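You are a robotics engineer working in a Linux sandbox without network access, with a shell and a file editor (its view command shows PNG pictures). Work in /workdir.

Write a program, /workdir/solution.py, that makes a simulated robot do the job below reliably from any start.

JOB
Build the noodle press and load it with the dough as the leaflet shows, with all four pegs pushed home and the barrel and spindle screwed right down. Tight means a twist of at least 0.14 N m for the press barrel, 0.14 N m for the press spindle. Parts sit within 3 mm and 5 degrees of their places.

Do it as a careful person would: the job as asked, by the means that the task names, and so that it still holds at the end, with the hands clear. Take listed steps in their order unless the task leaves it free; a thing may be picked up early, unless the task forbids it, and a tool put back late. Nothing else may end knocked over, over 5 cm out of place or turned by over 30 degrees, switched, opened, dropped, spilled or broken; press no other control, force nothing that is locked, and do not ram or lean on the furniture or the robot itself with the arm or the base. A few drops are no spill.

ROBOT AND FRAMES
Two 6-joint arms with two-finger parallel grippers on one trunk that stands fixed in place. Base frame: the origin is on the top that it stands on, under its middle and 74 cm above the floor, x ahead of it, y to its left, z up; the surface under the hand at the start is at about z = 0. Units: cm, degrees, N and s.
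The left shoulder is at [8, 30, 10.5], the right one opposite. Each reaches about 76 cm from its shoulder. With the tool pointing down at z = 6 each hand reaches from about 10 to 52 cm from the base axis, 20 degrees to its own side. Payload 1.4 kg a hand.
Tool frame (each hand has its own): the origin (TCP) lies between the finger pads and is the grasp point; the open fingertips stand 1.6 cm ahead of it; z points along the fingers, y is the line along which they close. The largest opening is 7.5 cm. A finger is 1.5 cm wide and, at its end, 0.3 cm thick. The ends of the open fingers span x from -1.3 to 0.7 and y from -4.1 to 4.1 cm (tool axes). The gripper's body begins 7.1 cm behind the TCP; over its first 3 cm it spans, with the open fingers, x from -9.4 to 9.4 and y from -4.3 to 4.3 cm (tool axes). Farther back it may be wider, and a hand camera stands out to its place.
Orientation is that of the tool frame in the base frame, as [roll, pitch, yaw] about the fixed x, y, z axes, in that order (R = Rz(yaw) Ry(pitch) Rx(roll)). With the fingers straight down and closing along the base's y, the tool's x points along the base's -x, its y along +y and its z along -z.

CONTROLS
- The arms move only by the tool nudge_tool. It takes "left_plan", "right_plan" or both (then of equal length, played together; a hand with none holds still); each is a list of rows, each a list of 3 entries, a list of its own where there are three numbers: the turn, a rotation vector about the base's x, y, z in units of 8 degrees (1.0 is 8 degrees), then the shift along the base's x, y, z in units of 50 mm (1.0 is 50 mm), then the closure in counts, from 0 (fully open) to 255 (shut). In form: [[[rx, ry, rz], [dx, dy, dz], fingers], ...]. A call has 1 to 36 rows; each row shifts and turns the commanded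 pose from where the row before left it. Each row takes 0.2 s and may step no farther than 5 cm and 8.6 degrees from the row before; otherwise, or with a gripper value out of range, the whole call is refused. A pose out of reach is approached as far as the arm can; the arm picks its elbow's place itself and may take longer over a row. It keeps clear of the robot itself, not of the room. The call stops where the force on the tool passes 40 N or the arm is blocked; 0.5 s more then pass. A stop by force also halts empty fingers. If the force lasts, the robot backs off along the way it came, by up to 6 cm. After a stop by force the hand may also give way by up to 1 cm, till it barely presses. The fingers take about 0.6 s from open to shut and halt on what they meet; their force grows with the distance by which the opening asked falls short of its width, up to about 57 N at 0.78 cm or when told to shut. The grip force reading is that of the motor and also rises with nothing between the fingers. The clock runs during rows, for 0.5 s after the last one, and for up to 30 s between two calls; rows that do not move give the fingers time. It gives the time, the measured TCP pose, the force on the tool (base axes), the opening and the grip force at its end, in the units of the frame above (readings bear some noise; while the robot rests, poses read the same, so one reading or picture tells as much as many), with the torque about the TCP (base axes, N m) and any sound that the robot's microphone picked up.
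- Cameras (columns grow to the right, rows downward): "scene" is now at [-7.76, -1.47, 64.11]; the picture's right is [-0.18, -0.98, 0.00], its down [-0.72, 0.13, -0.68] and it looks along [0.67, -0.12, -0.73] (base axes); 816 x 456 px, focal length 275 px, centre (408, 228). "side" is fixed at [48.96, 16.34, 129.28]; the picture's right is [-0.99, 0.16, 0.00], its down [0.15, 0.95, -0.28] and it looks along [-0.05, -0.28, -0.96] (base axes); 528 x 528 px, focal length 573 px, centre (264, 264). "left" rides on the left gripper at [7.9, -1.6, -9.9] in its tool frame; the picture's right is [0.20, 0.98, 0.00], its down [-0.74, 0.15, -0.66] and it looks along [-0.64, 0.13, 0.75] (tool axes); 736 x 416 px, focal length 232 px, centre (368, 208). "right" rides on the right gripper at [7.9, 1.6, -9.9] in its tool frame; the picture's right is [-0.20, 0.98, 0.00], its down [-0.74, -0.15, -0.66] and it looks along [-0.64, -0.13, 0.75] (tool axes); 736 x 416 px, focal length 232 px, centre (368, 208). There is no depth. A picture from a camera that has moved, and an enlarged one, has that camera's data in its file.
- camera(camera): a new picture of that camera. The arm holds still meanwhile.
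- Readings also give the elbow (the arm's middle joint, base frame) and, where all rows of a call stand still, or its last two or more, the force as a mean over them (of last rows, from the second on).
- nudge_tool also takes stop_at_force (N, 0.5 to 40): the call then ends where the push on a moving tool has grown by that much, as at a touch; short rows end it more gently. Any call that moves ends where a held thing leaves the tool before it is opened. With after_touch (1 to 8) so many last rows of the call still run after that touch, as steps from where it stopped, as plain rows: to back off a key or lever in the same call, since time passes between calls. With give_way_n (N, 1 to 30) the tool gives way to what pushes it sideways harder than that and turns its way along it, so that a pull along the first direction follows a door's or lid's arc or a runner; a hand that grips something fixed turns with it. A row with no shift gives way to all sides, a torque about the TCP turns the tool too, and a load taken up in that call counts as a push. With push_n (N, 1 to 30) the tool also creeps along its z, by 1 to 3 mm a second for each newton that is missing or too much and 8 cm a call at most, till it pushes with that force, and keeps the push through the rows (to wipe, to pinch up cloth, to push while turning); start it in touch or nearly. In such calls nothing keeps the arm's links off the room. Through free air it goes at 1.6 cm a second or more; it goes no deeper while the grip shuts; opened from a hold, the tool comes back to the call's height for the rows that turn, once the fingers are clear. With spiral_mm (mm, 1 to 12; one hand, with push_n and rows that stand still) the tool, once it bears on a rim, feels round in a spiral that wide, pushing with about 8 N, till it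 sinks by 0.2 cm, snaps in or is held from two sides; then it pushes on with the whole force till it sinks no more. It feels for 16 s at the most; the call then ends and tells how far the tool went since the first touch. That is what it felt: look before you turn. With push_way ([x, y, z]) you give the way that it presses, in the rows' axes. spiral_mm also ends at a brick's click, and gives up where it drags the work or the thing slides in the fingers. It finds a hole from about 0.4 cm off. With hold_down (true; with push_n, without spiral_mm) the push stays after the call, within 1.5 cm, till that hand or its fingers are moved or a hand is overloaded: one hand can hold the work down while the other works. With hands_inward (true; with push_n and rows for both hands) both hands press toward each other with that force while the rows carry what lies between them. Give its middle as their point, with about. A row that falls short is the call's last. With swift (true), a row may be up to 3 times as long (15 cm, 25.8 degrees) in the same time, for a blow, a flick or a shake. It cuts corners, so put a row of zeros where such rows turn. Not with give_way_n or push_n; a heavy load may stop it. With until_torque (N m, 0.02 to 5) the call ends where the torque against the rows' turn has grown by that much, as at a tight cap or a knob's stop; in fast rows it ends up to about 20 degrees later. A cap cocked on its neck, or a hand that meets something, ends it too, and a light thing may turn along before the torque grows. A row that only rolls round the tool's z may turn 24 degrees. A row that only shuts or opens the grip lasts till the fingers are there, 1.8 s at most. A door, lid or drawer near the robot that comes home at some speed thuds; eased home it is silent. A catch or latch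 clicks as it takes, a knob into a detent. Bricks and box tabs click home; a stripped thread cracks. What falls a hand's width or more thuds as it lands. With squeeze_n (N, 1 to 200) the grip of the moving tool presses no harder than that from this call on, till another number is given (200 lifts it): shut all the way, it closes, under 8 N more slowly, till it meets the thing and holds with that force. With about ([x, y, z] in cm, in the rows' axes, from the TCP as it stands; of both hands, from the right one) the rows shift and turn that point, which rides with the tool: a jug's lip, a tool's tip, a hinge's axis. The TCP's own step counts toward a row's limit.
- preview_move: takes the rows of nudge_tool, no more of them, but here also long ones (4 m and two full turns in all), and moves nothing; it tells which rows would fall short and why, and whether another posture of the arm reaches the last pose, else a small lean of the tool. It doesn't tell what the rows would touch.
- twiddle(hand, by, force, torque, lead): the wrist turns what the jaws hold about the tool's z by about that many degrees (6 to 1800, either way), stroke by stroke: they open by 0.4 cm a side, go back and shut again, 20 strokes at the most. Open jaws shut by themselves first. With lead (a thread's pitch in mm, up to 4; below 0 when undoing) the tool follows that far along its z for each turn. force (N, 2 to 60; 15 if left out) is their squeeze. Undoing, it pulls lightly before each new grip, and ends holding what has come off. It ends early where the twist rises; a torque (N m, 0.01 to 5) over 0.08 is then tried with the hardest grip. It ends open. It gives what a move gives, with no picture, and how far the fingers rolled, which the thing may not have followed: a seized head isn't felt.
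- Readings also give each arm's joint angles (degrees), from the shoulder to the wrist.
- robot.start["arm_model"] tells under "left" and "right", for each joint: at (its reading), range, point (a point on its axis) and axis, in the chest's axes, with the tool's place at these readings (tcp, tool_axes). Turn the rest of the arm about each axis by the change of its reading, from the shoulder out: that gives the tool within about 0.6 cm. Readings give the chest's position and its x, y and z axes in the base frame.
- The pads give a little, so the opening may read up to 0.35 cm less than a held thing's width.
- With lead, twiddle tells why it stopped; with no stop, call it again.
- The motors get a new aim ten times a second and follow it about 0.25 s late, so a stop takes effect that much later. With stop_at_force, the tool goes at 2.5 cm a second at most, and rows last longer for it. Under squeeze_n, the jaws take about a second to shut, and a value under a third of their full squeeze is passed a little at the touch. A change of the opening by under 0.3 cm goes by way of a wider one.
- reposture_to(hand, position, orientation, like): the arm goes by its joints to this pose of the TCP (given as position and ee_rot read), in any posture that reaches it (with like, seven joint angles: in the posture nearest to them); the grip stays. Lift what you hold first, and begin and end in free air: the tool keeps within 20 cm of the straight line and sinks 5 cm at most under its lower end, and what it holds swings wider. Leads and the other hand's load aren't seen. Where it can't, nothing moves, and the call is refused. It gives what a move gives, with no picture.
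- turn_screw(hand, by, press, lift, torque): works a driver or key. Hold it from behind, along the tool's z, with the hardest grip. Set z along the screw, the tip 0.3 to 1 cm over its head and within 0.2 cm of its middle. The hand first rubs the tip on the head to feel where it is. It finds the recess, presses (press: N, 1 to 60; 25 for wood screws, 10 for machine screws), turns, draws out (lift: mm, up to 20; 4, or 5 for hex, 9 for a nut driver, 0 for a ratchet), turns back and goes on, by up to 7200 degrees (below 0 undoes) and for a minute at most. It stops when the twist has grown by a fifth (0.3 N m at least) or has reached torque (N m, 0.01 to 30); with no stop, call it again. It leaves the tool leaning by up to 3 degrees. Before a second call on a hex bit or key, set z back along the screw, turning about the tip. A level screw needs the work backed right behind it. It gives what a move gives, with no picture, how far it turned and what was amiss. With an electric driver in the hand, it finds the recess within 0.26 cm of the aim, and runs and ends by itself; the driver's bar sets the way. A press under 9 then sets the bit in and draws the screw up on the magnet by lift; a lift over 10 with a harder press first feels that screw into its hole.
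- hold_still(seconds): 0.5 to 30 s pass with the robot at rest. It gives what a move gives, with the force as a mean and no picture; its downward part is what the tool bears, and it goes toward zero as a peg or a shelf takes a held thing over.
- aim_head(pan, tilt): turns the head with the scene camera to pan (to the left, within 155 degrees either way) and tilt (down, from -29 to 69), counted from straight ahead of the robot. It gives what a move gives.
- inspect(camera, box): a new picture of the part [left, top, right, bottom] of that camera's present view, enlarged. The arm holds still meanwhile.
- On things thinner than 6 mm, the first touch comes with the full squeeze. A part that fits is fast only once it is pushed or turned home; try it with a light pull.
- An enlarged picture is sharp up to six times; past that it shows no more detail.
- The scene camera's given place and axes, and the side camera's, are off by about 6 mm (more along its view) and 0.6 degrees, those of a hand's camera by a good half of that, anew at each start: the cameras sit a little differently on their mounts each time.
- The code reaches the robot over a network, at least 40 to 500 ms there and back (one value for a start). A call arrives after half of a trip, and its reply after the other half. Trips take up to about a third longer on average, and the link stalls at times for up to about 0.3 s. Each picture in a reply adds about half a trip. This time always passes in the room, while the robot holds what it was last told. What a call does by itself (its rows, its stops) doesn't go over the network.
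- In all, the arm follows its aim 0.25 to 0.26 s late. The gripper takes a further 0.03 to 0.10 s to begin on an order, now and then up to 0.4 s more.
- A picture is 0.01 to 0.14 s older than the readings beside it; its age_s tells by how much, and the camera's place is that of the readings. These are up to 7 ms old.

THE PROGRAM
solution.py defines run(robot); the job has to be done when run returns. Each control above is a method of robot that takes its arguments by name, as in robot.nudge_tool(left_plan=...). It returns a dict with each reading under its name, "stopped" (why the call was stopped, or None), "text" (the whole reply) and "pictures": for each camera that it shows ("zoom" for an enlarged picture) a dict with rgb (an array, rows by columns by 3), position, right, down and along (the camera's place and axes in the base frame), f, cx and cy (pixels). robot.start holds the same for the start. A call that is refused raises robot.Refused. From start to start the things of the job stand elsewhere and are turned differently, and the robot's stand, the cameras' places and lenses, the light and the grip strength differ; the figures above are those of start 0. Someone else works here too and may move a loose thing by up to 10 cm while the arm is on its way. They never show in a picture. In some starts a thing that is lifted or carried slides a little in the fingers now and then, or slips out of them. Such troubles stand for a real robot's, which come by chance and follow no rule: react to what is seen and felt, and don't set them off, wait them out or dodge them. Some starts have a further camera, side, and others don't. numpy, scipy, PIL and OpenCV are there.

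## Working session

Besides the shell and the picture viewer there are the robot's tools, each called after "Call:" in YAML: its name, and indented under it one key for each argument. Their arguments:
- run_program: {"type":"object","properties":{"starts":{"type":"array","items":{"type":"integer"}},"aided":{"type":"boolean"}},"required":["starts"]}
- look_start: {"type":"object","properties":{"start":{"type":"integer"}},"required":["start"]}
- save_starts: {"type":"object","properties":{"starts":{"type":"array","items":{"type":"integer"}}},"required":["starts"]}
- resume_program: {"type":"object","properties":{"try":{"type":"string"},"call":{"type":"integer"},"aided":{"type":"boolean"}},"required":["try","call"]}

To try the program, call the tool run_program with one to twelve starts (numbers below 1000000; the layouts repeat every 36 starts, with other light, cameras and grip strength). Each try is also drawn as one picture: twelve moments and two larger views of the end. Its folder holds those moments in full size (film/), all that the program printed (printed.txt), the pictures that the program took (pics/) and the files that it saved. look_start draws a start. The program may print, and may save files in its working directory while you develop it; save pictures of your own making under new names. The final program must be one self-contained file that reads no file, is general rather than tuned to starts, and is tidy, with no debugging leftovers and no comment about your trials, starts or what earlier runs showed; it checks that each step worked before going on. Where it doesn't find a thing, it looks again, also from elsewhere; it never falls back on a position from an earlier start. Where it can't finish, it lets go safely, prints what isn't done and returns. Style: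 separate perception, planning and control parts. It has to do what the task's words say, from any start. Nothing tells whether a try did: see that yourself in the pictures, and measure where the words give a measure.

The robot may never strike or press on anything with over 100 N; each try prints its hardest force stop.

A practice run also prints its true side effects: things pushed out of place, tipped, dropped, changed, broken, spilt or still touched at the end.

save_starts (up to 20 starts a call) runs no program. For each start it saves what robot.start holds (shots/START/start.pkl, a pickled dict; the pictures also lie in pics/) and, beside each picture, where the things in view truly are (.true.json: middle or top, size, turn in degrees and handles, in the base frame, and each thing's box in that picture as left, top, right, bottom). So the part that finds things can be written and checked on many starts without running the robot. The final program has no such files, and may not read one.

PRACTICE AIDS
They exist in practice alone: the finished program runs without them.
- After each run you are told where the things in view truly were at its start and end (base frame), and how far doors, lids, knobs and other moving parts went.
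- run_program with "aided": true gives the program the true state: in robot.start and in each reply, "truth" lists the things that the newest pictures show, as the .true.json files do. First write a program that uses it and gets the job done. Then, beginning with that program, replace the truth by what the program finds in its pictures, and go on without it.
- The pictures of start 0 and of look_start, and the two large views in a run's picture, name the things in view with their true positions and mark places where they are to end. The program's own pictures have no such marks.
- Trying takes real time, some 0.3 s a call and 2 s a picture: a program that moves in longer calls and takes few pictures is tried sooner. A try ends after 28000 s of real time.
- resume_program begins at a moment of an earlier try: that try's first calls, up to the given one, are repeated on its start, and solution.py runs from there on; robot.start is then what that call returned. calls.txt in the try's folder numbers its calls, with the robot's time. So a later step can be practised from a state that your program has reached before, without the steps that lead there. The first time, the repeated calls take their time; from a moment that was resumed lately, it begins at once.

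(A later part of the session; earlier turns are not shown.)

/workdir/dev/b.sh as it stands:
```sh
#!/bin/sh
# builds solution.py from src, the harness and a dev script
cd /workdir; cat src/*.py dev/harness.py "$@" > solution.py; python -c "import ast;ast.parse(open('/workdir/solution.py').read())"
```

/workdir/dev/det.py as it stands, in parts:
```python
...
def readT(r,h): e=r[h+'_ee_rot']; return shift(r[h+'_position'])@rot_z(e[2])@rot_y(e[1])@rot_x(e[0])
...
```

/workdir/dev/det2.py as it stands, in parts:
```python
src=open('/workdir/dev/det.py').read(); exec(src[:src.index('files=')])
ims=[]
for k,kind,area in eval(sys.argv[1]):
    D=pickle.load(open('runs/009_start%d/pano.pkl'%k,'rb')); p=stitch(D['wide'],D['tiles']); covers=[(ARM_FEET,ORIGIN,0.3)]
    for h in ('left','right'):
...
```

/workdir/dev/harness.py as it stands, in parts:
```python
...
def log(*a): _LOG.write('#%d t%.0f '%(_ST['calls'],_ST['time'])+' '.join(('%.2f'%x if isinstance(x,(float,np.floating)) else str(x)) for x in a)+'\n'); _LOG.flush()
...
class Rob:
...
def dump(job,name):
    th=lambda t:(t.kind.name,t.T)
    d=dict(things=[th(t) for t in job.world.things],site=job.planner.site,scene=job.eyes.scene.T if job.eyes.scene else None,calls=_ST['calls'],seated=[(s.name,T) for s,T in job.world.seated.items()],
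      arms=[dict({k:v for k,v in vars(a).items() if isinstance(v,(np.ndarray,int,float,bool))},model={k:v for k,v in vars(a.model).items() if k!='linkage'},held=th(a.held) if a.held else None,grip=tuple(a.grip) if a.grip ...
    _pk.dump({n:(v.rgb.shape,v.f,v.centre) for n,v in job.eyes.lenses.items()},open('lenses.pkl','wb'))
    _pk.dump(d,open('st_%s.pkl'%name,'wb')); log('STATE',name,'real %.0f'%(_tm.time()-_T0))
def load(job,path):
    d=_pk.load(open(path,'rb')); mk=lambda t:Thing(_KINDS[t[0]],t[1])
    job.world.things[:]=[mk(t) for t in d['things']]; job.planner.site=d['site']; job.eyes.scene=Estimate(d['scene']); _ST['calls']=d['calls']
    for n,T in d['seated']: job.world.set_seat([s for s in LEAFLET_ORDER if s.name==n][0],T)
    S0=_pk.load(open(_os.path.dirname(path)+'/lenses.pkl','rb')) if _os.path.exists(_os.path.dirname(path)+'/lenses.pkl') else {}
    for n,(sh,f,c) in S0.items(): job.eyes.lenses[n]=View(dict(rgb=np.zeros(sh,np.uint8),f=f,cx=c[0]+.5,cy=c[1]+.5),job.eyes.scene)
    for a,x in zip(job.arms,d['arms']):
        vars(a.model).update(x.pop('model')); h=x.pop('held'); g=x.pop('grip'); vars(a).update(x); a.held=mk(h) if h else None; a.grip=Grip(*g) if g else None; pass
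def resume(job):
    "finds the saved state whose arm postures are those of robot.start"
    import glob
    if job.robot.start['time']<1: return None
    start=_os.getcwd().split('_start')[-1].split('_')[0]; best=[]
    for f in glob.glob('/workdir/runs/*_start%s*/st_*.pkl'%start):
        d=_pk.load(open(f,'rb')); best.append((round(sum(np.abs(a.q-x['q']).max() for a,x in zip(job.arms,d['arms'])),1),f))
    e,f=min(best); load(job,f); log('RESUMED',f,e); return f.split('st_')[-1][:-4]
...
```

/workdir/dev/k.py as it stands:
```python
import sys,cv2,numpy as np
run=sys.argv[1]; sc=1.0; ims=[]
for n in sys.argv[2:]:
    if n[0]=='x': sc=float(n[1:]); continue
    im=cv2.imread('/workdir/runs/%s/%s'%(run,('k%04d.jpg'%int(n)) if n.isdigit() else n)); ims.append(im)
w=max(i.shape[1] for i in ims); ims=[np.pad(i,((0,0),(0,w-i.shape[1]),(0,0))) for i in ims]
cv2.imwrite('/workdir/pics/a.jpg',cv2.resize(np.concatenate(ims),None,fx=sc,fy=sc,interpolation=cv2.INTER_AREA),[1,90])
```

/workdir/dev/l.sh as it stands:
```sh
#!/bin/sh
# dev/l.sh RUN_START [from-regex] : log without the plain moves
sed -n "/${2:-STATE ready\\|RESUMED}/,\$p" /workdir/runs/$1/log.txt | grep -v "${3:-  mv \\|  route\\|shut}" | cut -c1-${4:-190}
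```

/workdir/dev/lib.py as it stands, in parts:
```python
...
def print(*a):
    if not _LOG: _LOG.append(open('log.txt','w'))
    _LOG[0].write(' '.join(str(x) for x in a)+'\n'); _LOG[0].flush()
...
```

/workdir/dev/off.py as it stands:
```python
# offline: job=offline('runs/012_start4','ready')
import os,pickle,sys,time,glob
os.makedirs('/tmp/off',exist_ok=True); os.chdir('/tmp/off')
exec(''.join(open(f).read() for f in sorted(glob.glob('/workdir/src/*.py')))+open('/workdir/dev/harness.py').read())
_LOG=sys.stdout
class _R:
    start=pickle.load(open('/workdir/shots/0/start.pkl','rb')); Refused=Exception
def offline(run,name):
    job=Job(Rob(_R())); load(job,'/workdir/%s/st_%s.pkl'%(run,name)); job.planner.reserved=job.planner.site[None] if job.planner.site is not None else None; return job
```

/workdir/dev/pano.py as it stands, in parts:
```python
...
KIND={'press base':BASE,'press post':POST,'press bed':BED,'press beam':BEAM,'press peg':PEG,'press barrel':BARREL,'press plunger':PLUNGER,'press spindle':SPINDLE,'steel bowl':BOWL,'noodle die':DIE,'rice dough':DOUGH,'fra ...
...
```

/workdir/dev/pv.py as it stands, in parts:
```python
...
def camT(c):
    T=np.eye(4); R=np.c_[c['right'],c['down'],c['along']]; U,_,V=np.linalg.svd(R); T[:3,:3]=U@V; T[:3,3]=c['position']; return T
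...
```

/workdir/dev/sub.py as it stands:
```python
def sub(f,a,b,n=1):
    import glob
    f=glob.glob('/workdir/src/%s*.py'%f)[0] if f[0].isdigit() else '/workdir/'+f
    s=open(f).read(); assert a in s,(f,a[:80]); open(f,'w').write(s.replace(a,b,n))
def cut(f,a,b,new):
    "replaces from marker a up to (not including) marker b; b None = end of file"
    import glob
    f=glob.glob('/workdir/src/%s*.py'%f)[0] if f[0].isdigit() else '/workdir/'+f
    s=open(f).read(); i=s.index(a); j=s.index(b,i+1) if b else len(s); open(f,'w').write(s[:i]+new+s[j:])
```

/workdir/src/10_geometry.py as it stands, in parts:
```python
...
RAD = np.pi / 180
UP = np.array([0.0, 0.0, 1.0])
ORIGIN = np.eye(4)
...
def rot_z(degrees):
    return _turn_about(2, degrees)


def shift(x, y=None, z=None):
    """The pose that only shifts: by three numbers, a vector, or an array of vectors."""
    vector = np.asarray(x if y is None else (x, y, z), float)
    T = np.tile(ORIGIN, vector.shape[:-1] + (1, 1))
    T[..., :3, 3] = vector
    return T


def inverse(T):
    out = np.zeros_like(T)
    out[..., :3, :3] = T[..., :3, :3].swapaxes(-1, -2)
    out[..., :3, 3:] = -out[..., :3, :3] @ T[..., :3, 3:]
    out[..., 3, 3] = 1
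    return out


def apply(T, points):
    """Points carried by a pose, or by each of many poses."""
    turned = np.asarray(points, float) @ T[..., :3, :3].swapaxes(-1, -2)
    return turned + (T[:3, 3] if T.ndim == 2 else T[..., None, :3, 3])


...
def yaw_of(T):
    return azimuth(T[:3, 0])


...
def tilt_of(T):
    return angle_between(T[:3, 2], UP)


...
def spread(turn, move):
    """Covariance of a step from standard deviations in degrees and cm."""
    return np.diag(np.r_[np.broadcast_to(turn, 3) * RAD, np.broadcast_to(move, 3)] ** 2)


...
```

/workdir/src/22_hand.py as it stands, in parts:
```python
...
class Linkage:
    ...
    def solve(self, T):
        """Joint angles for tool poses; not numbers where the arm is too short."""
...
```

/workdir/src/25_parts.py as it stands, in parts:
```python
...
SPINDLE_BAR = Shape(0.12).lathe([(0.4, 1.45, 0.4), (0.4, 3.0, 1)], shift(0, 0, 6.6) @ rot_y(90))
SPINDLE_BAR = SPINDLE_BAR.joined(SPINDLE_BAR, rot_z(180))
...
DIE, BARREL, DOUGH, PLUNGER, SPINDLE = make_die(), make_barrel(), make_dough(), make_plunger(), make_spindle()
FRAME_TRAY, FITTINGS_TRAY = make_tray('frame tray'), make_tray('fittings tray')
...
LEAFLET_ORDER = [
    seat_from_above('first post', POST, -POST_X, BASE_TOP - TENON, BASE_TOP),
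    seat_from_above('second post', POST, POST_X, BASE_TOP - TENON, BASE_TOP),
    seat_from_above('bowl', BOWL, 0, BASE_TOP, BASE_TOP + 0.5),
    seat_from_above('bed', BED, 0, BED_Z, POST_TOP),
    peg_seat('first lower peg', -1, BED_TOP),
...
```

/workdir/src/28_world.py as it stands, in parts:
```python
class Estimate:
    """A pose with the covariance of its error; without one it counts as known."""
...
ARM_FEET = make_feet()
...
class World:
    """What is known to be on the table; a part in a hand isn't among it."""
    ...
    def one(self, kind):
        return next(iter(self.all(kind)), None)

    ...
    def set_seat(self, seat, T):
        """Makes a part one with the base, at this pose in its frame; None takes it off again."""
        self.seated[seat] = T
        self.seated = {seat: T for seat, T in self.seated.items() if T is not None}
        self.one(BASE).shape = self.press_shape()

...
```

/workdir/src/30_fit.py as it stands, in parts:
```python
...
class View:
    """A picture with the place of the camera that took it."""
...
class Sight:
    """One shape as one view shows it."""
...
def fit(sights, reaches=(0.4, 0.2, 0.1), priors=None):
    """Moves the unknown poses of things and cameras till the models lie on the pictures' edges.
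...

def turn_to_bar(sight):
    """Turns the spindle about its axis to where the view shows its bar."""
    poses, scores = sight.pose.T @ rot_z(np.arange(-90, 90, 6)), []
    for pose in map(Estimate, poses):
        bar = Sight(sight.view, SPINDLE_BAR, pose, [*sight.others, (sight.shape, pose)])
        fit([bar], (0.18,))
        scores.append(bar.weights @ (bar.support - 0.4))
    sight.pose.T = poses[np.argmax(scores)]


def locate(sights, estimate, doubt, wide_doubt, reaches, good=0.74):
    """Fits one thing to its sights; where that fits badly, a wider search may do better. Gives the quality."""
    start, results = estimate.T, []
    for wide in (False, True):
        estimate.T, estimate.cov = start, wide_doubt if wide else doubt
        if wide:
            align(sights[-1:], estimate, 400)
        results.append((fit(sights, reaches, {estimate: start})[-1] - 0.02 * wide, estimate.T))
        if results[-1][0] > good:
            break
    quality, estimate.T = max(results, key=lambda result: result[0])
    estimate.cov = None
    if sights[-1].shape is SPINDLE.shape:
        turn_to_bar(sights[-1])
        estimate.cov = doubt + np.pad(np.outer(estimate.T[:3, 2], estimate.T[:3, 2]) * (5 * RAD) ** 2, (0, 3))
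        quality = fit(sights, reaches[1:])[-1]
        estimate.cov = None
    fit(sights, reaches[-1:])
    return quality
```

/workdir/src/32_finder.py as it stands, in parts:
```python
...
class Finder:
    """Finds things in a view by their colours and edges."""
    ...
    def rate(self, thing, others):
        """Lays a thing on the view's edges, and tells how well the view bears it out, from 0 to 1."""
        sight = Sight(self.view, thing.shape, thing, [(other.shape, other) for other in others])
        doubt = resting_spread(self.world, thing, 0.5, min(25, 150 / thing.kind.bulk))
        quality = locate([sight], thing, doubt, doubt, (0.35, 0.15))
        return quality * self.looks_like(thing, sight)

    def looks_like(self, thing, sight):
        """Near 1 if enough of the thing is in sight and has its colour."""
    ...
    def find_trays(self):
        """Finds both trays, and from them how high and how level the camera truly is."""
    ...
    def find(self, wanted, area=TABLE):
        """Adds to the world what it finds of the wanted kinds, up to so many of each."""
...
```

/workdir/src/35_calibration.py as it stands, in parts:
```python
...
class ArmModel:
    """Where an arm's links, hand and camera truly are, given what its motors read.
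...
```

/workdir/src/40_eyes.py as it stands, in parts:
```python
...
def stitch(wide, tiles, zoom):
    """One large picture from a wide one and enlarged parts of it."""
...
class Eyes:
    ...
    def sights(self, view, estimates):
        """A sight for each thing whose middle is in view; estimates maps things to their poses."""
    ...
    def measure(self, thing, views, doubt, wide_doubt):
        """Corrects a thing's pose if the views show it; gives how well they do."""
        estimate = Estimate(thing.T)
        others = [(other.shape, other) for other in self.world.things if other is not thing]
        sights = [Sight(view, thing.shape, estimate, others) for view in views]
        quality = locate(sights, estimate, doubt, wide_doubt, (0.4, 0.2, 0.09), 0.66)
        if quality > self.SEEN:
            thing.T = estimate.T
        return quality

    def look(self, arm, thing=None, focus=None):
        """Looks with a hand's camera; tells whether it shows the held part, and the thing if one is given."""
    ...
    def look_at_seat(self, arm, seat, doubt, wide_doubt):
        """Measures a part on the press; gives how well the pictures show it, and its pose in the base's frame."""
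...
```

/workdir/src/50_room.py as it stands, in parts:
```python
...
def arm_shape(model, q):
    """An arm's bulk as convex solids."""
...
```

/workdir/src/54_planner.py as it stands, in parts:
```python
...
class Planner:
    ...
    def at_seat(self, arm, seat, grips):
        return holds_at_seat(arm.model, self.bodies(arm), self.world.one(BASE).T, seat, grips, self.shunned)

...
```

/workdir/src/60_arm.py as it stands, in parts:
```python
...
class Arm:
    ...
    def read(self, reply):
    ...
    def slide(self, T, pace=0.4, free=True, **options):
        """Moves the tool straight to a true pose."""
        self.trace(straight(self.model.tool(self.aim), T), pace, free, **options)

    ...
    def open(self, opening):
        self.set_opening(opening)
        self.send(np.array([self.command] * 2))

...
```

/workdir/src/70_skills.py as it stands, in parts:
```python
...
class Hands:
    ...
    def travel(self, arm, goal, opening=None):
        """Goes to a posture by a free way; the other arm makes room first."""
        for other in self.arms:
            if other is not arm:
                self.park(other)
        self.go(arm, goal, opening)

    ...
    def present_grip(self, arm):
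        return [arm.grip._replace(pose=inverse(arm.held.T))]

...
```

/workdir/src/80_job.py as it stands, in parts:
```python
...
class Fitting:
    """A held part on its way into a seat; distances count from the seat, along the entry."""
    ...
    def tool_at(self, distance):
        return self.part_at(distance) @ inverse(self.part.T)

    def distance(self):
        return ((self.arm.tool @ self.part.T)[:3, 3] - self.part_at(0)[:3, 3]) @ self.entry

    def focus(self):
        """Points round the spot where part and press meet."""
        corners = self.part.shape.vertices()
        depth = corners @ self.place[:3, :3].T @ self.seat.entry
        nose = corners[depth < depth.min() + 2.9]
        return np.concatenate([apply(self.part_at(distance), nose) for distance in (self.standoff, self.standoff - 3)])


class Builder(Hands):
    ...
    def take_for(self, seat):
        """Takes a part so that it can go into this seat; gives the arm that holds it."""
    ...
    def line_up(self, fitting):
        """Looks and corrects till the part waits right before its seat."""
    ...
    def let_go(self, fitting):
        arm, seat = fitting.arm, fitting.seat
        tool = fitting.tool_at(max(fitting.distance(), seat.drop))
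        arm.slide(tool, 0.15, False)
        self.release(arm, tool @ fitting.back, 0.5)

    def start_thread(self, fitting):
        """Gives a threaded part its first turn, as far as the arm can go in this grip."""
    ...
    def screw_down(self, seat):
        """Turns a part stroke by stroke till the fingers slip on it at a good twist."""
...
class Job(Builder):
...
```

```bash
cd /workdir; export OMP_NUM_THREADS=1; cat dev/det.py; cat > /tmp/sp.py <<'EOF'
src=open('/workdir/dev/det.py').read(); exec(src[:src.index('files=')])
for k in (0,1,2,3,4,7,9,11,13,17,19,21):
    D=pickle.load(open('runs/009_start%d/pano.pkl'%k,'rb')); p=stitch(D['wide'],D['tiles']); covers=[(ARM_FEET,ORIGIN,0.3)]
    for h in ('left','right'):
        m=ArmModel(h); covers.append((arm_shape(m,m.linkage.solve(readT(D['read'],h))),ORIGIN,0.3))
    v=View(p,Estimate(camT(p)),covers); w=World(); F=Finder(v,w); F.find_trays(); t0=time.time()
    r=F.find({SPINDLE:1})
    print(k,[(np.round(t['centre'],1),round(t['yaw']%180)) for t in D['truth'] if KIND[t['name']] is SPINDLE],[(np.round(t.centre,1),round(yaw_of(t.T)%180),round(tilt_of(t.T)), np.round(apply(inverse(w.one(FITTINGS_TRAY).T),t.T[:3,3]),1)) for t in r],round(time.time()-t0,1))
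EOF
python /tmp/sp.py
```

```text
exec(open('/workdir/dev/pano.py').read().split("if __name__")[0]); exec(L('5'))
np.set_printoptions(precision=2,suppress=True,linewidth=200)
def readT(r,h): e=r[h+'_ee_rot']; return shift(r[h+'_position'])@rot_z(e[2])@rot_y(e[1])@rot_x(e[0])
files=sorted(glob.glob('runs/009_start*/pano.pkl')) if len(sys.argv)<2 else ['runs/009_start%s/pano.pkl'%k for k in sys.argv[1:]]
for f in files:
    D=pickle.load(open(f,'rb')); p=stitch(D['wide'],D['tiles']); t0=time.time()
    covers=[(ARM_FEET,ORIGIN,0.3)]
    for h in ('left','right'):
        m=ArmModel(h); covers.append((arm_shape(m,m.linkage.solve(readT(D['read'],h))),ORIGIN,0.3))
    cam=Estimate(camT(p)); v=View(p,cam,covers); w=World(); F=Finder(v,w)
    F.find_trays(); t1=time.time()
    F.find(KIT); t2=time.time()
    sc=[F.rate(t,[o for o in w.things if o is not t]) for t in w.things]
    cam.cov=spread(.7,.7)
    for t in w.things: t.cov=resting_spread(w,t,2,8)
    ss=[Sight(v,t.shape,t,[(o.shape,o) for o in w.things if o is not t]) for t in w.things]; fit(ss,(.4,.2,.1))
    E=[]; left=list(w.things); msg=[]
    for t in D['truth']:
        c=[o for o in left if o.kind is KIND[t['name']]]; o=min(c,key=lambda o:length(o.centre-t['centre']),default=None)
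        if o is None or length(o.centre-t['centre'])>3.5: msg.append('MISS %s %s'%(t['name'],t['centre'])); continue
        left.remove(o); E.append((np.r_[t['centre'][:2]],o.centre[:2],wrap(yaw_of(o.T)-t['yaw'],o.kind.period) if o.kind.period else 0,o.kind.name,tilt_of(o.T)))
    A=np.array([e[0] for e in E]); B=np.array([e[1] for e in E]); a,b=A-A.mean(0),B-B.mean(0); ang=np.arctan2((a[:,0]*b[:,1]-a[:,1]*b[:,0]).sum(),(a*b).sum()); R=rot_z(ang/RAD)[:2,:2]; res=np.linalg.norm(b-a@R.T,axis=1)
    print(f[9:16],'t %.1f %.1f'%(t1-t0,t2-t1),'n',len(w.things),'minscore %.2f %s'%(min(sc),w.things[np.argmin(sc)].kind.name),'res med %.2f max %.2f %s'%(np.median(res),res.max(),E[res.argmax()][3]),[(e[3],round(e[2]-ang/RAD),round(e[4])) for e in E if abs(e[2]-ang/RAD)>3 or e[4]>2],msg,['EXTRA %s %s'%(o.kind.name,o.centre) for o in left if o.kind in KIT])
    if len(sys.argv)>1: draw(v,ss,'pics/a.png')
0 [(array([ 47.7, -65.7,   3.9]), 164)] [(array([ 47.5, -65.6,   3.8]), 164, 0, array([18.4, 10.6, -0.1]))] 1.2
1 [(array([ 44.7, -25.9,   4.4]), 86)] [(array([ 43.9, -26.2,   4.3]), 86, 0, array([8.5, 7.6, 0.4]))] 1.5
2 [(array([ 40.6, -66.2,   3.9]), 36)] [] 1.8
3 [(array([ 44.9, -26.7,   4.4]), 154)] [(array([ 45.6, -27.9,   4.3]), 154, 0, array([9.3, 7.9, 0.4]))] 1.4
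4 [(array([ 41.7, -27.1,   4.4]), 44)] [(array([ 42.6, -27.7,   4.3]), 43, 0, array([4.7, 9.5, 0.4]))] 1.4
7 [(array([ 41.7, -26.2,   3.9]), 133)] [(array([ 43.2, -26.9,   3.2]), 132, 2, array([14.2, 10.3, -0.6]))] 1.3
9 [(array([ 43.8, -24.7,   4.4]), 86)] [(array([ 43.6, -23.8,   4.3]), 87, 0, array([2.2, 6.8, 0.4]))] 1.3
11 [(array([ 44.3, -30.5,   3.9]), 95)] [(array([ 45. , -30.2,   3.8]), 96, 0, array([18.1,  7.2, -0.1]))] 1.4
13 [(array([ 48.6, -66.9,   3.9]), 114)] [(array([ 48.5, -66.5,   3.8]), 114, 0, array([19.6, 11.5,  0. ]))] 1.2
17 [(array([ 43.4, -59.2,   2.1]), 176)] [(array([ 45.7, -59.7,   0.7]), 176, 87, array([16.9,  7.4,  0.5]))] 2.0
19 [(array([ 42.7, -37.9,   4.4]), 24)] [(array([ 42.4, -39.1,   4.3]), 24, 0, array([10.5,  5.7,  0.4]))] 1.5
21 [(array([ 45.5, -31.4,   3.9]), 3)] [(array([ 45.1, -31.6,   3.8]), 5, 0, array([14. ,  8.4, -0. ]))] 1.4
```

```bash
cd /workdir; export OMP_NUM_THREADS=1; python - <<'EOF'
import json,glob
for s in range(26):
    T={}
    for f in glob.glob('shots/%d/pics/*.true.json'%s):
        d=json.load(open(f)); 
        for t in (d if isinstance(d,list) else d.get('things',d)): T[t['name']]=t
    t=[v for k,v in T.items() if 'spindle' in k]
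    print(s,[(x.get('centre') or x.get('middle'),x.get('size'),x.get('yaw')) for x in t], [k for k in T if not any(w in k for w in ('press','peg','post','dough','bowl','tray'))])
EOF
cat dev/dry.py
```

```text
0 [([47.7, -65.7, 3.9], [6.0, 3.0, 7.7], -16.0)] ['noodle die']
1 [([44.7, -25.9, 4.4], [6.0, 3.0, 7.7], -94.0)] ['noodle die']
2 [([40.6, -66.2, 3.9], [6.0, 3.0, 7.7], 36.0)] ['noodle die']
3 [([44.9, -26.7, 4.4], [6.0, 3.0, 7.7], -26.0)] ['noodle die']
4 [([41.7, -27.1, 4.4], [6.0, 3.0, 7.7], -136.0)] ['noodle die']
5 [([42.3, -32.9, 3.9], [6.0, 3.0, 7.7], -111.0)] ['noodle die']
6 [([41.6, -49.2, 4.4], [6.0, 3.0, 7.7], -41.0)] ['noodle die']
7 [([41.7, -26.2, 3.9], [6.0, 3.0, 7.7], 133.0)] ['noodle die']
8 [([39.9, -21.6, 4.4], [6.0, 3.0, 7.7], -40.0)] ['noodle die']
9 [([43.8, -24.7, 4.4], [6.0, 3.0, 7.7], 86.0)] ['noodle die']
10 [([37.6, -35.5, 3.9], [6.0, 3.0, 7.7], -125.0)] ['noodle die']
11 [([44.3, -30.5, 3.9], [6.0, 3.0, 7.7], 95.0)] ['noodle die']
12 [([46.4, -46.1, 4.4], [6.0, 3.0, 7.7], 164.0)] ['noodle die']
13 [([48.6, -66.9, 3.9], [6.0, 3.0, 7.7], 114.0)] ['noodle die']
14 [([46.9, -51.5, 3.9], [6.0, 3.0, 7.7], -24.0)] ['noodle die']
15 [([50.3, -41.7, 3.9], [6.0, 3.0, 7.7], 83.0)] ['noodle die']
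16 [([49.9, -32.3, 3.9], [6.0, 3.0, 7.7], 38.0)] ['noodle die']
17 [([43.4, -59.2, 2.1], [6.0, 3.0, 7.7], 176.0)] ['noodle die']
18 [([40.7, -43.1, 4.4], [6.0, 3.0, 7.7], -119.0)] ['noodle die']
19 [([42.7, -37.9, 4.4], [6.0, 3.0, 7.7], -156.0)] ['noodle die']
20 [([45.0, -58.9, 4.4], [6.0, 3.0, 7.7], -47.0)] ['noodle die']
21 [([45.5, -31.4, 3.9], [6.0, 3.0, 7.7], 3.0)] ['noodle die']
22 [([47.1, -27.9, 4.4], [6.0, 3.0, 7.7], 144.0)] ['noodle die']
23 [([48.2, -25.0, 4.4], [6.0, 3.0, 7.7], -90.0)] ['noodle die']
24 [([48.2, -45.0, 4.4], [6.0, 3.0, 7.7], -90.0)] ['noodle die']
25 [([50.1, -51.6, 3.9], [6.0, 3.0, 7.7], 31.0)] ['noodle die']
exec(open('/workdir/dev/off.py').read())
import json
NAMES={'press base':BASE,'press post':POST,'steel bowl':BOWL,'press bed':BED,'noodle die':DIE,'rice dough':DOUGH,'press plunger':PLUNGER,'press beam':BEAM,'press peg':PEG,'press barrel':BARREL,'press spindle':SPINDLE,'fittings tray':FITTINGS_TRAY,'frame tray':FRAME_TRAY}
def truth_world(s):
    seen={}
    for f in glob.glob('/workdir/shots/%d/pics/*.true.json'%s):
        for t in json.load(open(f))['things']:
            if t['name'] in NAMES: seen[(t['name'],tuple(t['centre']))]=t
    out=[]
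    for t in seen.values():
        k=NAMES[t['name']]; T=shift(t['centre'])@rot_z(t['yaw'])@shift(-k.shape.middle())
        if k not in KIT: T[2,3]=0
        out.append(Thing(k,T))
    return out
def fresh(s):
    job=Job(Rob(_R())); job.world.things[:]=truth_world(s)
    for a in job.arms: a.q=a.aim=Planner.PARK.copy()
    return job
def dry(s):
    global _LOG
    _LOG=open('/dev/null','w')
    job=fresh(s); P=job.planner; W=job.world; out=[]; t=time.process_time()
    miss=dict(W.missing())
    try:
        P.choose_site(); out.append(ps(P.site)[:-6]+' cpu%.0f'%(time.process_time()-t))
        for _ in range(12):
            way=P.way_for_base(); mv,tn=distance_between(way[0],way[-1]); arrived=mv<1.5 and tn<6
            ob=P.in_the_way(way[:1] if arrived else way)
            if ob: m=P.move_off_site(ob[0]); ob[0].T=m.put; out.append('off:'+ob[0].kind.name)
            elif arrived: break
            else: m=P.move_along(way); W.one(BASE).T=m.put[-1]; out.append('base%s%.0f'%(m.arm.side[0],m.cost))
        P.site=W.one(BASE).T; P.reserved=P.site[None]
        for seat in LEAFLET_ORDER:
            txt=seat.kind.name[:4]
            if W.all(seat.kind):
                for _ in range(4):
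                    m=P.move_to_seat(seat); txt+=m.arm.side[0].upper()+'%.0f'%m.cost
                    if m.put is None: W.things.remove(m.part); break
                    m.part.T=m.put
            W.set_seat(seat,seat.pose)
            if seat.kind is PEG: a,h=P.pinch_for(seat); txt+='p%.0f'%total(h)
            if seat.kind in TURNING_GRIPS: u=P.turning_for(seat); txt+='t%.0f/%.0f'%(u.span,u.cost)
            out.append(txt)
    except Stuck as e: out.append('STUCK '+str(e))
    print(s,[k.name for k in miss] or '',' '.join(out),'cpu %.0f'%(time.process_time()-t),flush=True)
if __name__=='__main__':
    for s in sys.argv[1:]: dry(int(s))
```

```bash
cd /workdir; cat > dev/r5.py <<'EOF'
def run(robot):
    job=Job(Rob(robot))
    try:
        at=resume(job); job.planner.reserved=job.planner.site[None]
        seat=LEAFLET_ORDER[-1]
        arm=job.take_for(seat)
        hold, = job.planner.at_seat(arm, seat, job.present_grip(arm)); log('hold',hold.cost)
        f = Fitting(arm, job.press, seat, hold)
        job.travel(arm, arm.model.solve(f.tool_at(f.standoff)))
        job.line_up(f); dump(job,'u0')
        for d in np.arange(seat.travel, -0.3, -0.35):
            arm.slide(f.tool_at(d),0.12,False); log('DOWN',d,f.distance())
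            if f.distance()>d+0.45: break
        job.eyes.look(arm, job.press, f.focus()); log('DIST',f.distance())
        seat.drop=f.distance()
        job.start_thread(f); log('DIST',f.distance())
        job.eyes.look(arm, job.press, f.focus()); log('DIST',f.distance())
        job.let_go(f)
        job.world.set_seat(seat, shift(seat.drop*UP)@f.place)
        job.eyes.look_at_seat(arm, seat, spread(2, 0.2), spread(5, 0.6)); dump(job,'s13')
        job.screw_down(seat); dump(job,'t13')
    except Exception: log(_tb.format_exc()); print(_tb.format_exc()[-200:])
EOF
dev/b.sh dev/r5.py
```

```text
(no output)
```

Call:
resume_program:
  try: "031_start4"
  call: 914

```text
start 4: the program ran to its end; ended at 1898 s after 4 calls; force stops 0; side effects: none; picture: runs/032_start4/film.png
truly, at the start (base frame, cm): press base middle [53.3, 17.3, 1.6], turned -162.0 degrees; press post middle [48.8, 48.6, 13.3], turned -92.0 degrees; press post middle [48.6, 39.6, 13.3], turned -92.0 degrees; steel bowl middle [24.0, 1.1, 2.2], turned -81.0 degrees; press bed middle [26.7, 20.9, 1.3], turned 180.0 degrees; noodle die middle [8.6, -7.6, 0.8], turned 124.0 degrees; rice dough middle [29.4, -43.2, 1.4], turned -40.0 degrees; press plunger middle [41.4, -40.4, 2.4], turned -23.0 degrees; press beam middle [25.3, 45.3, 1.5], turned 81.0 degrees; press peg middle [25.6, -22.6, 1.4], turned 88.0 degrees; press peg middle [25.1, -29.7, 1.4], turned -65.0 degrees; press peg middle [23.7, -16.9, 1.4], turned 31.0 degrees; press peg middle [5.2, -16.1, 0.9], turned -92.0 degrees; press barrel middle [30.7, -22.5, 3.6], turned -90.0 degrees; press spindle middle [41.7, -27.1, 4.4], turned -136.0 degrees; fittings tray middle [32.2, -22.5, 1.6], turned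 -90.0 degrees
truly, at the end (base frame, cm): press base middle [37.7, 5.3, 1.6], turned -91.0 degrees; press post middle [37.5, -2.7, 13.4], turned -91.0 degrees; press post middle [37.9, 13.3, 13.4], turned 88.0 degrees; steel bowl middle [37.6, 5.3, 5.0], turned -56.0 degrees; press bed middle [37.7, 5.3, 10.1], turned -92.0 degrees; press plunger middle [37.7, 5.3, 17.5], turned -45.0 degrees; press beam middle [37.7, 5.3, 22.4], turned -92.0 degrees; press peg middle [37.5, -2.7, 24.3], turned 89.0 degrees; press peg middle [37.4, -2.7, 11.5], turned 89.0 degrees; press peg middle [38.0, 13.3, 11.5], turned -92.0 degrees; press peg middle [38.0, 13.3, 24.3], turned -91.0 degrees; press barrel middle [37.7, 5.3, 13.7], turned -17.0 degrees; press spindle middle [41.7, -27.1, 4.4], turned -136.0 degrees; fittings tray middle [32.2, -22.5, 1.6], turned -90.0 degrees; press leaflet middle [59.5, -20.0, 13.3], turned -90.0 degrees; frame tray middle [37.7, 44.4, 1.4], turned -92.0 degrees
               ~~~~~~~~~~~~~^^^^^^^^^^^^^^^^^
  File "solution.py", line 2495, in approach
    raise Mishap('the %s is not as it was' % part.kind.name)
<run_path>.Mishap: the spindle is not as it was
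```

```bash
cd /workdir; sed -i 's/arm=job.take_for(seat)/arm=job.insist(job.take_for,seat)/' dev/r5.py; dev/b.sh dev/r5.py
```

```text
(no output)
```

Call:
resume_program:
  try: "031_start4"
  call: 914

```text
start 4: the program ran to its end; ended at 1932 s after 25 calls; force stops 0; side effects: np spindle is still touched; picture: runs/033_start4/film.png
truly, at the start (base frame, cm): press base middle [53.3, 17.3, 1.6], turned -162.0 degrees; press post middle [48.8, 48.6, 13.3], turned -92.0 degrees; press post middle [48.6, 39.6, 13.3], turned -92.0 degrees; steel bowl middle [24.0, 1.1, 2.2], turned -81.0 degrees; press bed middle [26.7, 20.9, 1.3], turned 180.0 degrees; noodle die middle [8.6, -7.6, 0.8], turned 124.0 degrees; rice dough middle [29.4, -43.2, 1.4], turned -40.0 degrees; press plunger middle [41.4, -40.4, 2.4], turned -23.0 degrees; press beam middle [25.3, 45.3, 1.5], turned 81.0 degrees; press peg middle [25.6, -22.6, 1.4], turned 88.0 degrees; press peg middle [25.1, -29.7, 1.4], turned -65.0 degrees; press peg middle [23.7, -16.9, 1.4], turned 31.0 degrees; press peg middle [5.2, -16.1, 0.9], turned -92.0 degrees; press barrel middle [30.7, -22.5, 3.6], turned -90.0 degrees; press spindle middle [41.7, -27.1, 4.4], turned -136.0 degrees; fittings tray middle [32.2, -22.5, 1.6], turned -90.0 degrees
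truly, at the end (base frame, cm): press base middle [37.7, 5.3, 1.6], turned -91.0 degrees; press post middle [37.5, -2.7, 13.4], turned -91.0 degrees; press post middle [37.9, 13.3, 13.4], turned 88.0 degrees; steel bowl middle [37.6, 5.3, 5.0], turned -56.0 degrees; press bed middle [37.7, 5.3, 10.1], turned -92.0 degrees; press plunger middle [37.7, 5.3, 17.5], turned -45.0 degrees; press beam middle [37.7, 5.3, 22.4], turned -92.0 degrees; press peg middle [37.5, -2.7, 24.3], turned 89.0 degrees; press peg middle [37.4, -2.7, 11.5], turned 89.0 degrees; press peg middle [38.0, 13.3, 11.5], turned -92.0 degrees; press peg middle [38.0, 13.3, 24.3], turned -91.0 degrees; press barrel middle [37.7, 5.3, 13.7], turned -17.0 degrees; press spindle middle [37.3, 4.8, 28.4], turned -92.0 degrees; frame tray middle [37.7, 44.4, 1.4], turned -92.0 degrees; press leaflet middle [59.5, -20.0, 13.3], turned -90.0 degrees; fittings tray middle [32.2, -22.5, 1.6], turned -90.0 degrees
~~~~~~~~~^^^^^^^^^^^^^^^^^^^^^^^^^^^^^^^^^^^^^^^^^^^^^^^^^^^^^^^^^^^^^^^
  File "solution.py", line 2341, in trace
    raise Mishap('a pose is out of reach')
<run_path>.Mishap: a pose is out of reach
```

```bash
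cd /workdir; dev/l.sh 033_start4 RESUMED "route\|mv . free\|mv shake" 200 | head -90
```

```text
#914 t1890 RESUMED /workdir/runs/031_start4/st_t12.pkl 0.40
#914 t1890  PLAN right spindle (42.65 -27.90 0.45 y147.0 t0.3) cost 0.7 grip 4 tool tilt 54 head -53 put None cpu 0.0
#918 t1897   LOOK k0918 right True q mera=0.65 sure=0.80 tool [0.04 -0.04 -0.08 | -0.2 -0.1 -0.0] spindle[-0.11 0.19 0.05 | 0.2 -0.2 -102.9]  cpu 0.2
#918 t1897 MISHAP Mishap the spindle is not as it was approach < pick < make < take_for < insist
#927 t1903   REVIEW missing [] cpu 0.1
#927 t1903   FOUND [] cpu 0.0
#927 t1903  PLAN right spindle (42.54 -27.71 0.51 y44.1 t0.1) cost 0.6 grip 4 tool tilt 54 head 24 put None cpu 0.0
#930 t1910   LOOK k0930 right True q mera=0.79 sure=0.76 tool [0.03 -0.08 0.03 | -0.4 0.3 -0.2] spindle[0.44 0.22 0.04 | 0.3 -0.4 0.3]  cpu 0.2
#935 t1922    shut right (200.0,) 2.92 49.80
#936 t1924 hold 0.05
#939 t1930   LOOK k0939 right True q held=0.72 mera=0.79 sure=0.84 tool [0.00 0.02 0.06 | 0.1 -0.2 -0.0] base[-0.04 -0.10 -0.01 | -0.1 0.1 0.3] held [-0.06 0.11 -0.17 | 69.1 -1.4 53.0] cpu 0.2
#939 t1930 Traceback (most recent call last):
  File "solution.py", line 2925, in run
    job.line_up(f); dump(job,'u0')
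    ~~~~~~~~~~~^^^
  File "solution.py", line 2648, in line_up
    arm.settle(fitting.tool_at(fitting.standoff), 0.25)
    ~~~~~~~~~~^^^^^^^^^^^^^^^^^^^^^^^^^^^^^^^^^^^^^^^^^
  File "solution.py", line 2357, in settle
    self.slide(T)
    ~~~~~~~~~~^^^
  File "solution.py", line 2346, in slide
    self.trace(straight(self.model.tool(self.aim), T), pace, free, **options)
    ~~~~~~~~~~^^^^^^^^^^^^^^^^^^^^^^^^^^^^^^^^^^^^^^^^^^^^^^^^^^^^^^^^^^^^^^^
  File "solution.py", line 2341, in trace
    raise Mishap('a pose is out of reach')
<run_path>.Mishap: a pose is out of reach
```

```bash
cd /workdir; export OMP_NUM_THREADS=1; python dev/k.py 033_start4 930 939
```

```text
(no output)
```

View /workdir/pics/a.jpg

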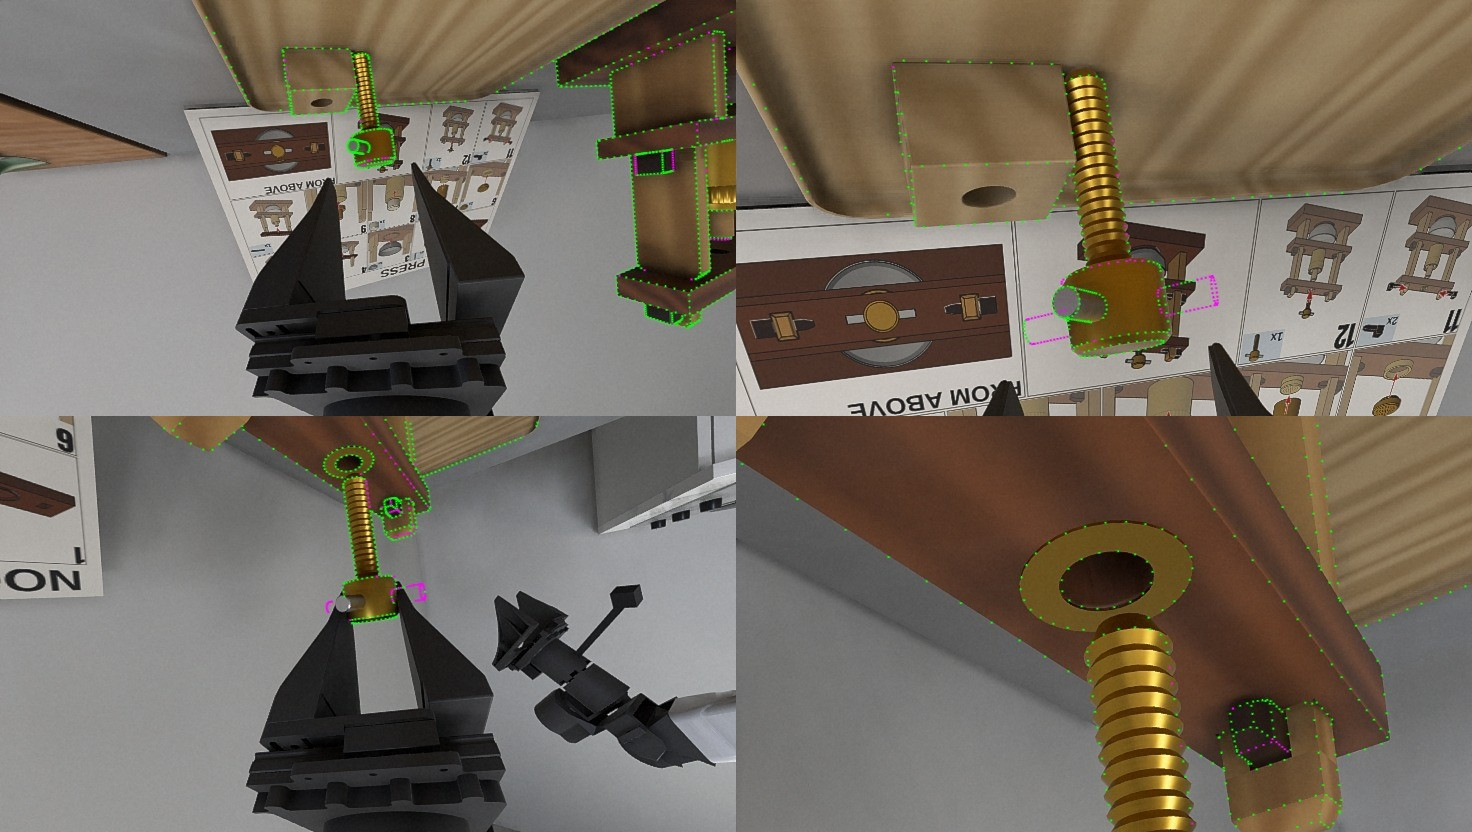

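```bash
cd /workdir; export OMP_NUM_THREADS=1; cat > /tmp/e.py <<'EOF'
exec(open('/workdir/dev/sub.py').read())
cut('30','def turn_to_bar(','def locate(','''def find_bar(sights, spindle):
    """Turns the spindle about its axis to where the views show its bar, and fits it there."""
    turns, scores = np.arange(-90, 90, 6), []
    for pose in map(Estimate, spindle.T @ rot_z(turns)):
        bars = [Sight(sight.view, SPINDLE_BAR, pose, [*sight.others, (sight.shape, pose)]) for sight in sights]
        fit(bars, (0.18,))
        scores.append(sum(bar.weights @ (bar.support - 0.4) for bar in bars))
    spindle.T = spindle.T @ rot_z(turns[np.argmax(scores + 3 * (np.abs(turns) < 15))])
    axis = np.r_[spindle.T[:3, 2], 0, 0, 0]
    spindle.cov = spread(0.05, 0.03) + np.outer(axis, axis) * (5 * RAD) ** 2
    quality = fit(sights, (0.18, 0.09))[-1]
    spindle.cov = None
    return quality


''')
cut('30','    if sights[-1].shape is SPINDLE.shape:','    fit(sights, reaches[-1:])\n    return quality','')
sub('32','''        quality = locate([sight], thing, doubt, doubt, (0.35, 0.15))
''','''        quality = locate([sight], thing, doubt, doubt, (0.35, 0.15))
        if thing.kind is SPINDLE:
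            quality = find_bar([sight], thing)
''')
sub('40','''(0.4, 0.2, 0.09), 0.66)
''','''(0.4, 0.2, 0.09), 0.66)
        if thing.kind is SPINDLE:
            quality = find_bar(sights, estimate)
''')
EOF
python /tmp/e.py; cat dev/sub.py; sed -n '/^def find_bar/,$p' src/30_fit.py; python /tmp/sp.py; dev/b.sh dev/r5.py
```

```text
def sub(f,a,b,n=1):
    import glob
    f=glob.glob('/workdir/src/%s*.py'%f)[0] if f[0].isdigit() else '/workdir/'+f
    s=open(f).read(); assert a in s,(f,a[:80]); open(f,'w').write(s.replace(a,b,n))
def cut(f,a,b,new):
    "replaces from marker a up to (not including) marker b; b None = end of file"
    import glob
    f=glob.glob('/workdir/src/%s*.py'%f)[0] if f[0].isdigit() else '/workdir/'+f
    s=open(f).read(); i=s.index(a); j=s.index(b,i+1) if b else len(s); open(f,'w').write(s[:i]+new+s[j:])
def find_bar(sights, spindle):
    """Turns the spindle about its axis to where the views show its bar, and fits it there."""
    turns, scores = np.arange(-90, 90, 6), []
    for pose in map(Estimate, spindle.T @ rot_z(turns)):
        bars = [Sight(sight.view, SPINDLE_BAR, pose, [*sight.others, (sight.shape, pose)]) for sight in sights]
        fit(bars, (0.18,))
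        scores.append(sum(bar.weights @ (bar.support - 0.4) for bar in bars))
    spindle.T = spindle.T @ rot_z(turns[np.argmax(scores + 3 * (np.abs(turns) < 15))])
    axis = np.r_[spindle.T[:3, 2], 0, 0, 0]
    spindle.cov = spread(0.05, 0.03) + np.outer(axis, axis) * (5 * RAD) ** 2
    quality = fit(sights, (0.18, 0.09))[-1]
    spindle.cov = None
    return quality


def locate(sights, estimate, doubt, wide_doubt, reaches, good=0.74):
    """Fits one thing to its sights; where that fits badly, a wider search may do better. Gives the quality."""
    start, results = estimate.T, []
    for wide in (False, True):
        estimate.T, estimate.cov = start, wide_doubt if wide else doubt
        if wide:
            align(sights[-1:], estimate, 400)
        results.append((fit(sights, reaches, {estimate: start})[-1] - 0.02 * wide, estimate.T))
        if results[-1][0] > good:
            break
    quality, estimate.T = max(results, key=lambda result: result[0])
    estimate.cov = None
    fit(sights, reaches[-1:])
    return quality
0 [(array([ 47.7, -65.7,   3.9]), 164)] [(array([ 47.5, -65.6,   3.8]), 164, 0, array([18.4, 10.6, -0.1]))] 1.2
1 [(array([ 44.7, -25.9,   4.4]), 86)] [(array([ 44. , -26.2,   4.3]), 86, 0, array([8.5, 7.6, 0.4]))] 1.5
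2 [(array([ 40.6, -66.2,   3.9]), 36)] [] 1.9
3 [(array([ 44.9, -26.7,   4.4]), 154)] [(array([ 45.5, -27.8,   4.3]), 154, 0, array([9.3, 7.9, 0.5]))] 1.4
4 [(array([ 41.7, -27.1,   4.4]), 44)] [(array([ 42.6, -27.7,   4.3]), 43, 0, array([4.6, 9.5, 0.4]))] 1.4
7 [(array([ 41.7, -26.2,   3.9]), 133)] [(array([ 42.9, -26.7,   3.7]), 132, 2, array([14. ,  9.9, -0.2]))] 1.3
9 [(array([ 43.8, -24.7,   4.4]), 86)] [(array([ 43.6, -23.8,   4.3]), 87, 0, array([2.3, 6.8, 0.4]))] 1.3
11 [(array([ 44.3, -30.5,   3.9]), 95)] [(array([ 45. , -30.2,   3.8]), 96, 0, array([18.1,  7.2, -0.1]))] 1.4
13 [(array([ 48.6, -66.9,   3.9]), 114)] [(array([ 48.5, -66.5,   3.8]), 114, 0, array([19.5, 11.4,  0. ]))] 1.2
17 [(array([ 43.4, -59.2,   2.1]), 176)] [(array([ 45.3, -59.2,   1.1]), 177, 87, array([16.5,  7. ,  0.9]))] 1.9
19 [(array([ 42.7, -37.9,   4.4]), 24)] [(array([ 42.4, -39.1,   4.3]), 24, 0, array([10.5,  5.7,  0.4]))] 1.5
21 [(array([ 45.5, -31.4,   3.9]), 3)] [(array([ 45.1, -31.6,   3.8]), 4, 0, array([14. ,  8.4, -0. ]))] 1.5
```

Call:
resume_program:
  try: "031_start4"
  call: 914

```text
start 4: the program ran to its end; ended at 2227 s after 152 calls; force stops 0; side effects: np spindle is still touched; picture: runs/034_start4/film.png
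truly, at the start (base frame, cm): press base middle [53.3, 17.3, 1.6], turned -162.0 degrees; press post middle [48.8, 48.6, 13.3], turned -92.0 degrees; press post middle [48.6, 39.6, 13.3], turned -92.0 degrees; steel bowl middle [24.0, 1.1, 2.2], turned -81.0 degrees; press bed middle [26.7, 20.9, 1.3], turned 180.0 degrees; noodle die middle [8.6, -7.6, 0.8], turned 124.0 degrees; rice dough middle [29.4, -43.2, 1.4], turned -40.0 degrees; press plunger middle [41.4, -40.4, 2.4], turned -23.0 degrees; press beam middle [25.3, 45.3, 1.5], turned 81.0 degrees; press peg middle [25.6, -22.6, 1.4], turned 88.0 degrees; press peg middle [25.1, -29.7, 1.4], turned -65.0 degrees; press peg middle [23.7, -16.9, 1.4], turned 31.0 degrees; press peg middle [5.2, -16.1, 0.9], turned -92.0 degrees; press barrel middle [30.7, -22.5, 3.6], turned -90.0 degrees; press spindle middle [41.7, -27.1, 4.4], turned -136.0 degrees; fittings tray middle [32.2, -22.5, 1.6], turned -90.0 degrees
truly, at the end (base frame, cm): press base middle [37.7, 5.3, 1.6], turned -91.0 degrees; press post middle [37.5, -2.7, 13.4], turned -92.0 degrees; press post middle [37.9, 13.3, 13.4], turned 88.0 degrees; steel bowl middle [37.6, 5.3, 5.0], turned -56.0 degrees; press bed middle [37.7, 5.2, 10.1], turned -92.0 degrees; press plunger middle [37.7, 5.3, 17.5], turned -46.0 degrees; press beam middle [37.8, 5.2, 22.4], turned -92.0 degrees; press peg middle [37.5, -2.8, 24.3], turned 89.0 degrees; press peg middle [37.4, -2.8, 11.5], turned 88.0 degrees; press peg middle [38.0, 13.3, 11.5], turned -92.0 degrees; press peg middle [38.0, 13.5, 24.3], turned -92.0 degrees; press barrel middle [37.7, 5.2, 13.7], turned -17.0 degrees; press spindle middle [37.8, 5.2, 24.2], turned -92.0 degrees;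 press leaflet middle [59.5, -20.0, 13.3], turned -90.0 degrees; fittings tray middle [32.2, -22.5, 1.6], turned -90.0 degrees; red napkin middle [18.2, -70.8, 1.7], its own corners [[11.4, -62.9, 0.1], [11.1, -78.2, 0.1], [24.9, -75.7, 0.1], [23.1, -61.9, 0.3]], 28% lying open
^^^^^^^^^
  File "solution.py", line 2295, in send
    raise Mishap(stopped)
<run_path>.Mishap: stopped in row 12 (left hand): the held thing left the tool; the commanded pose is now the measured one
```

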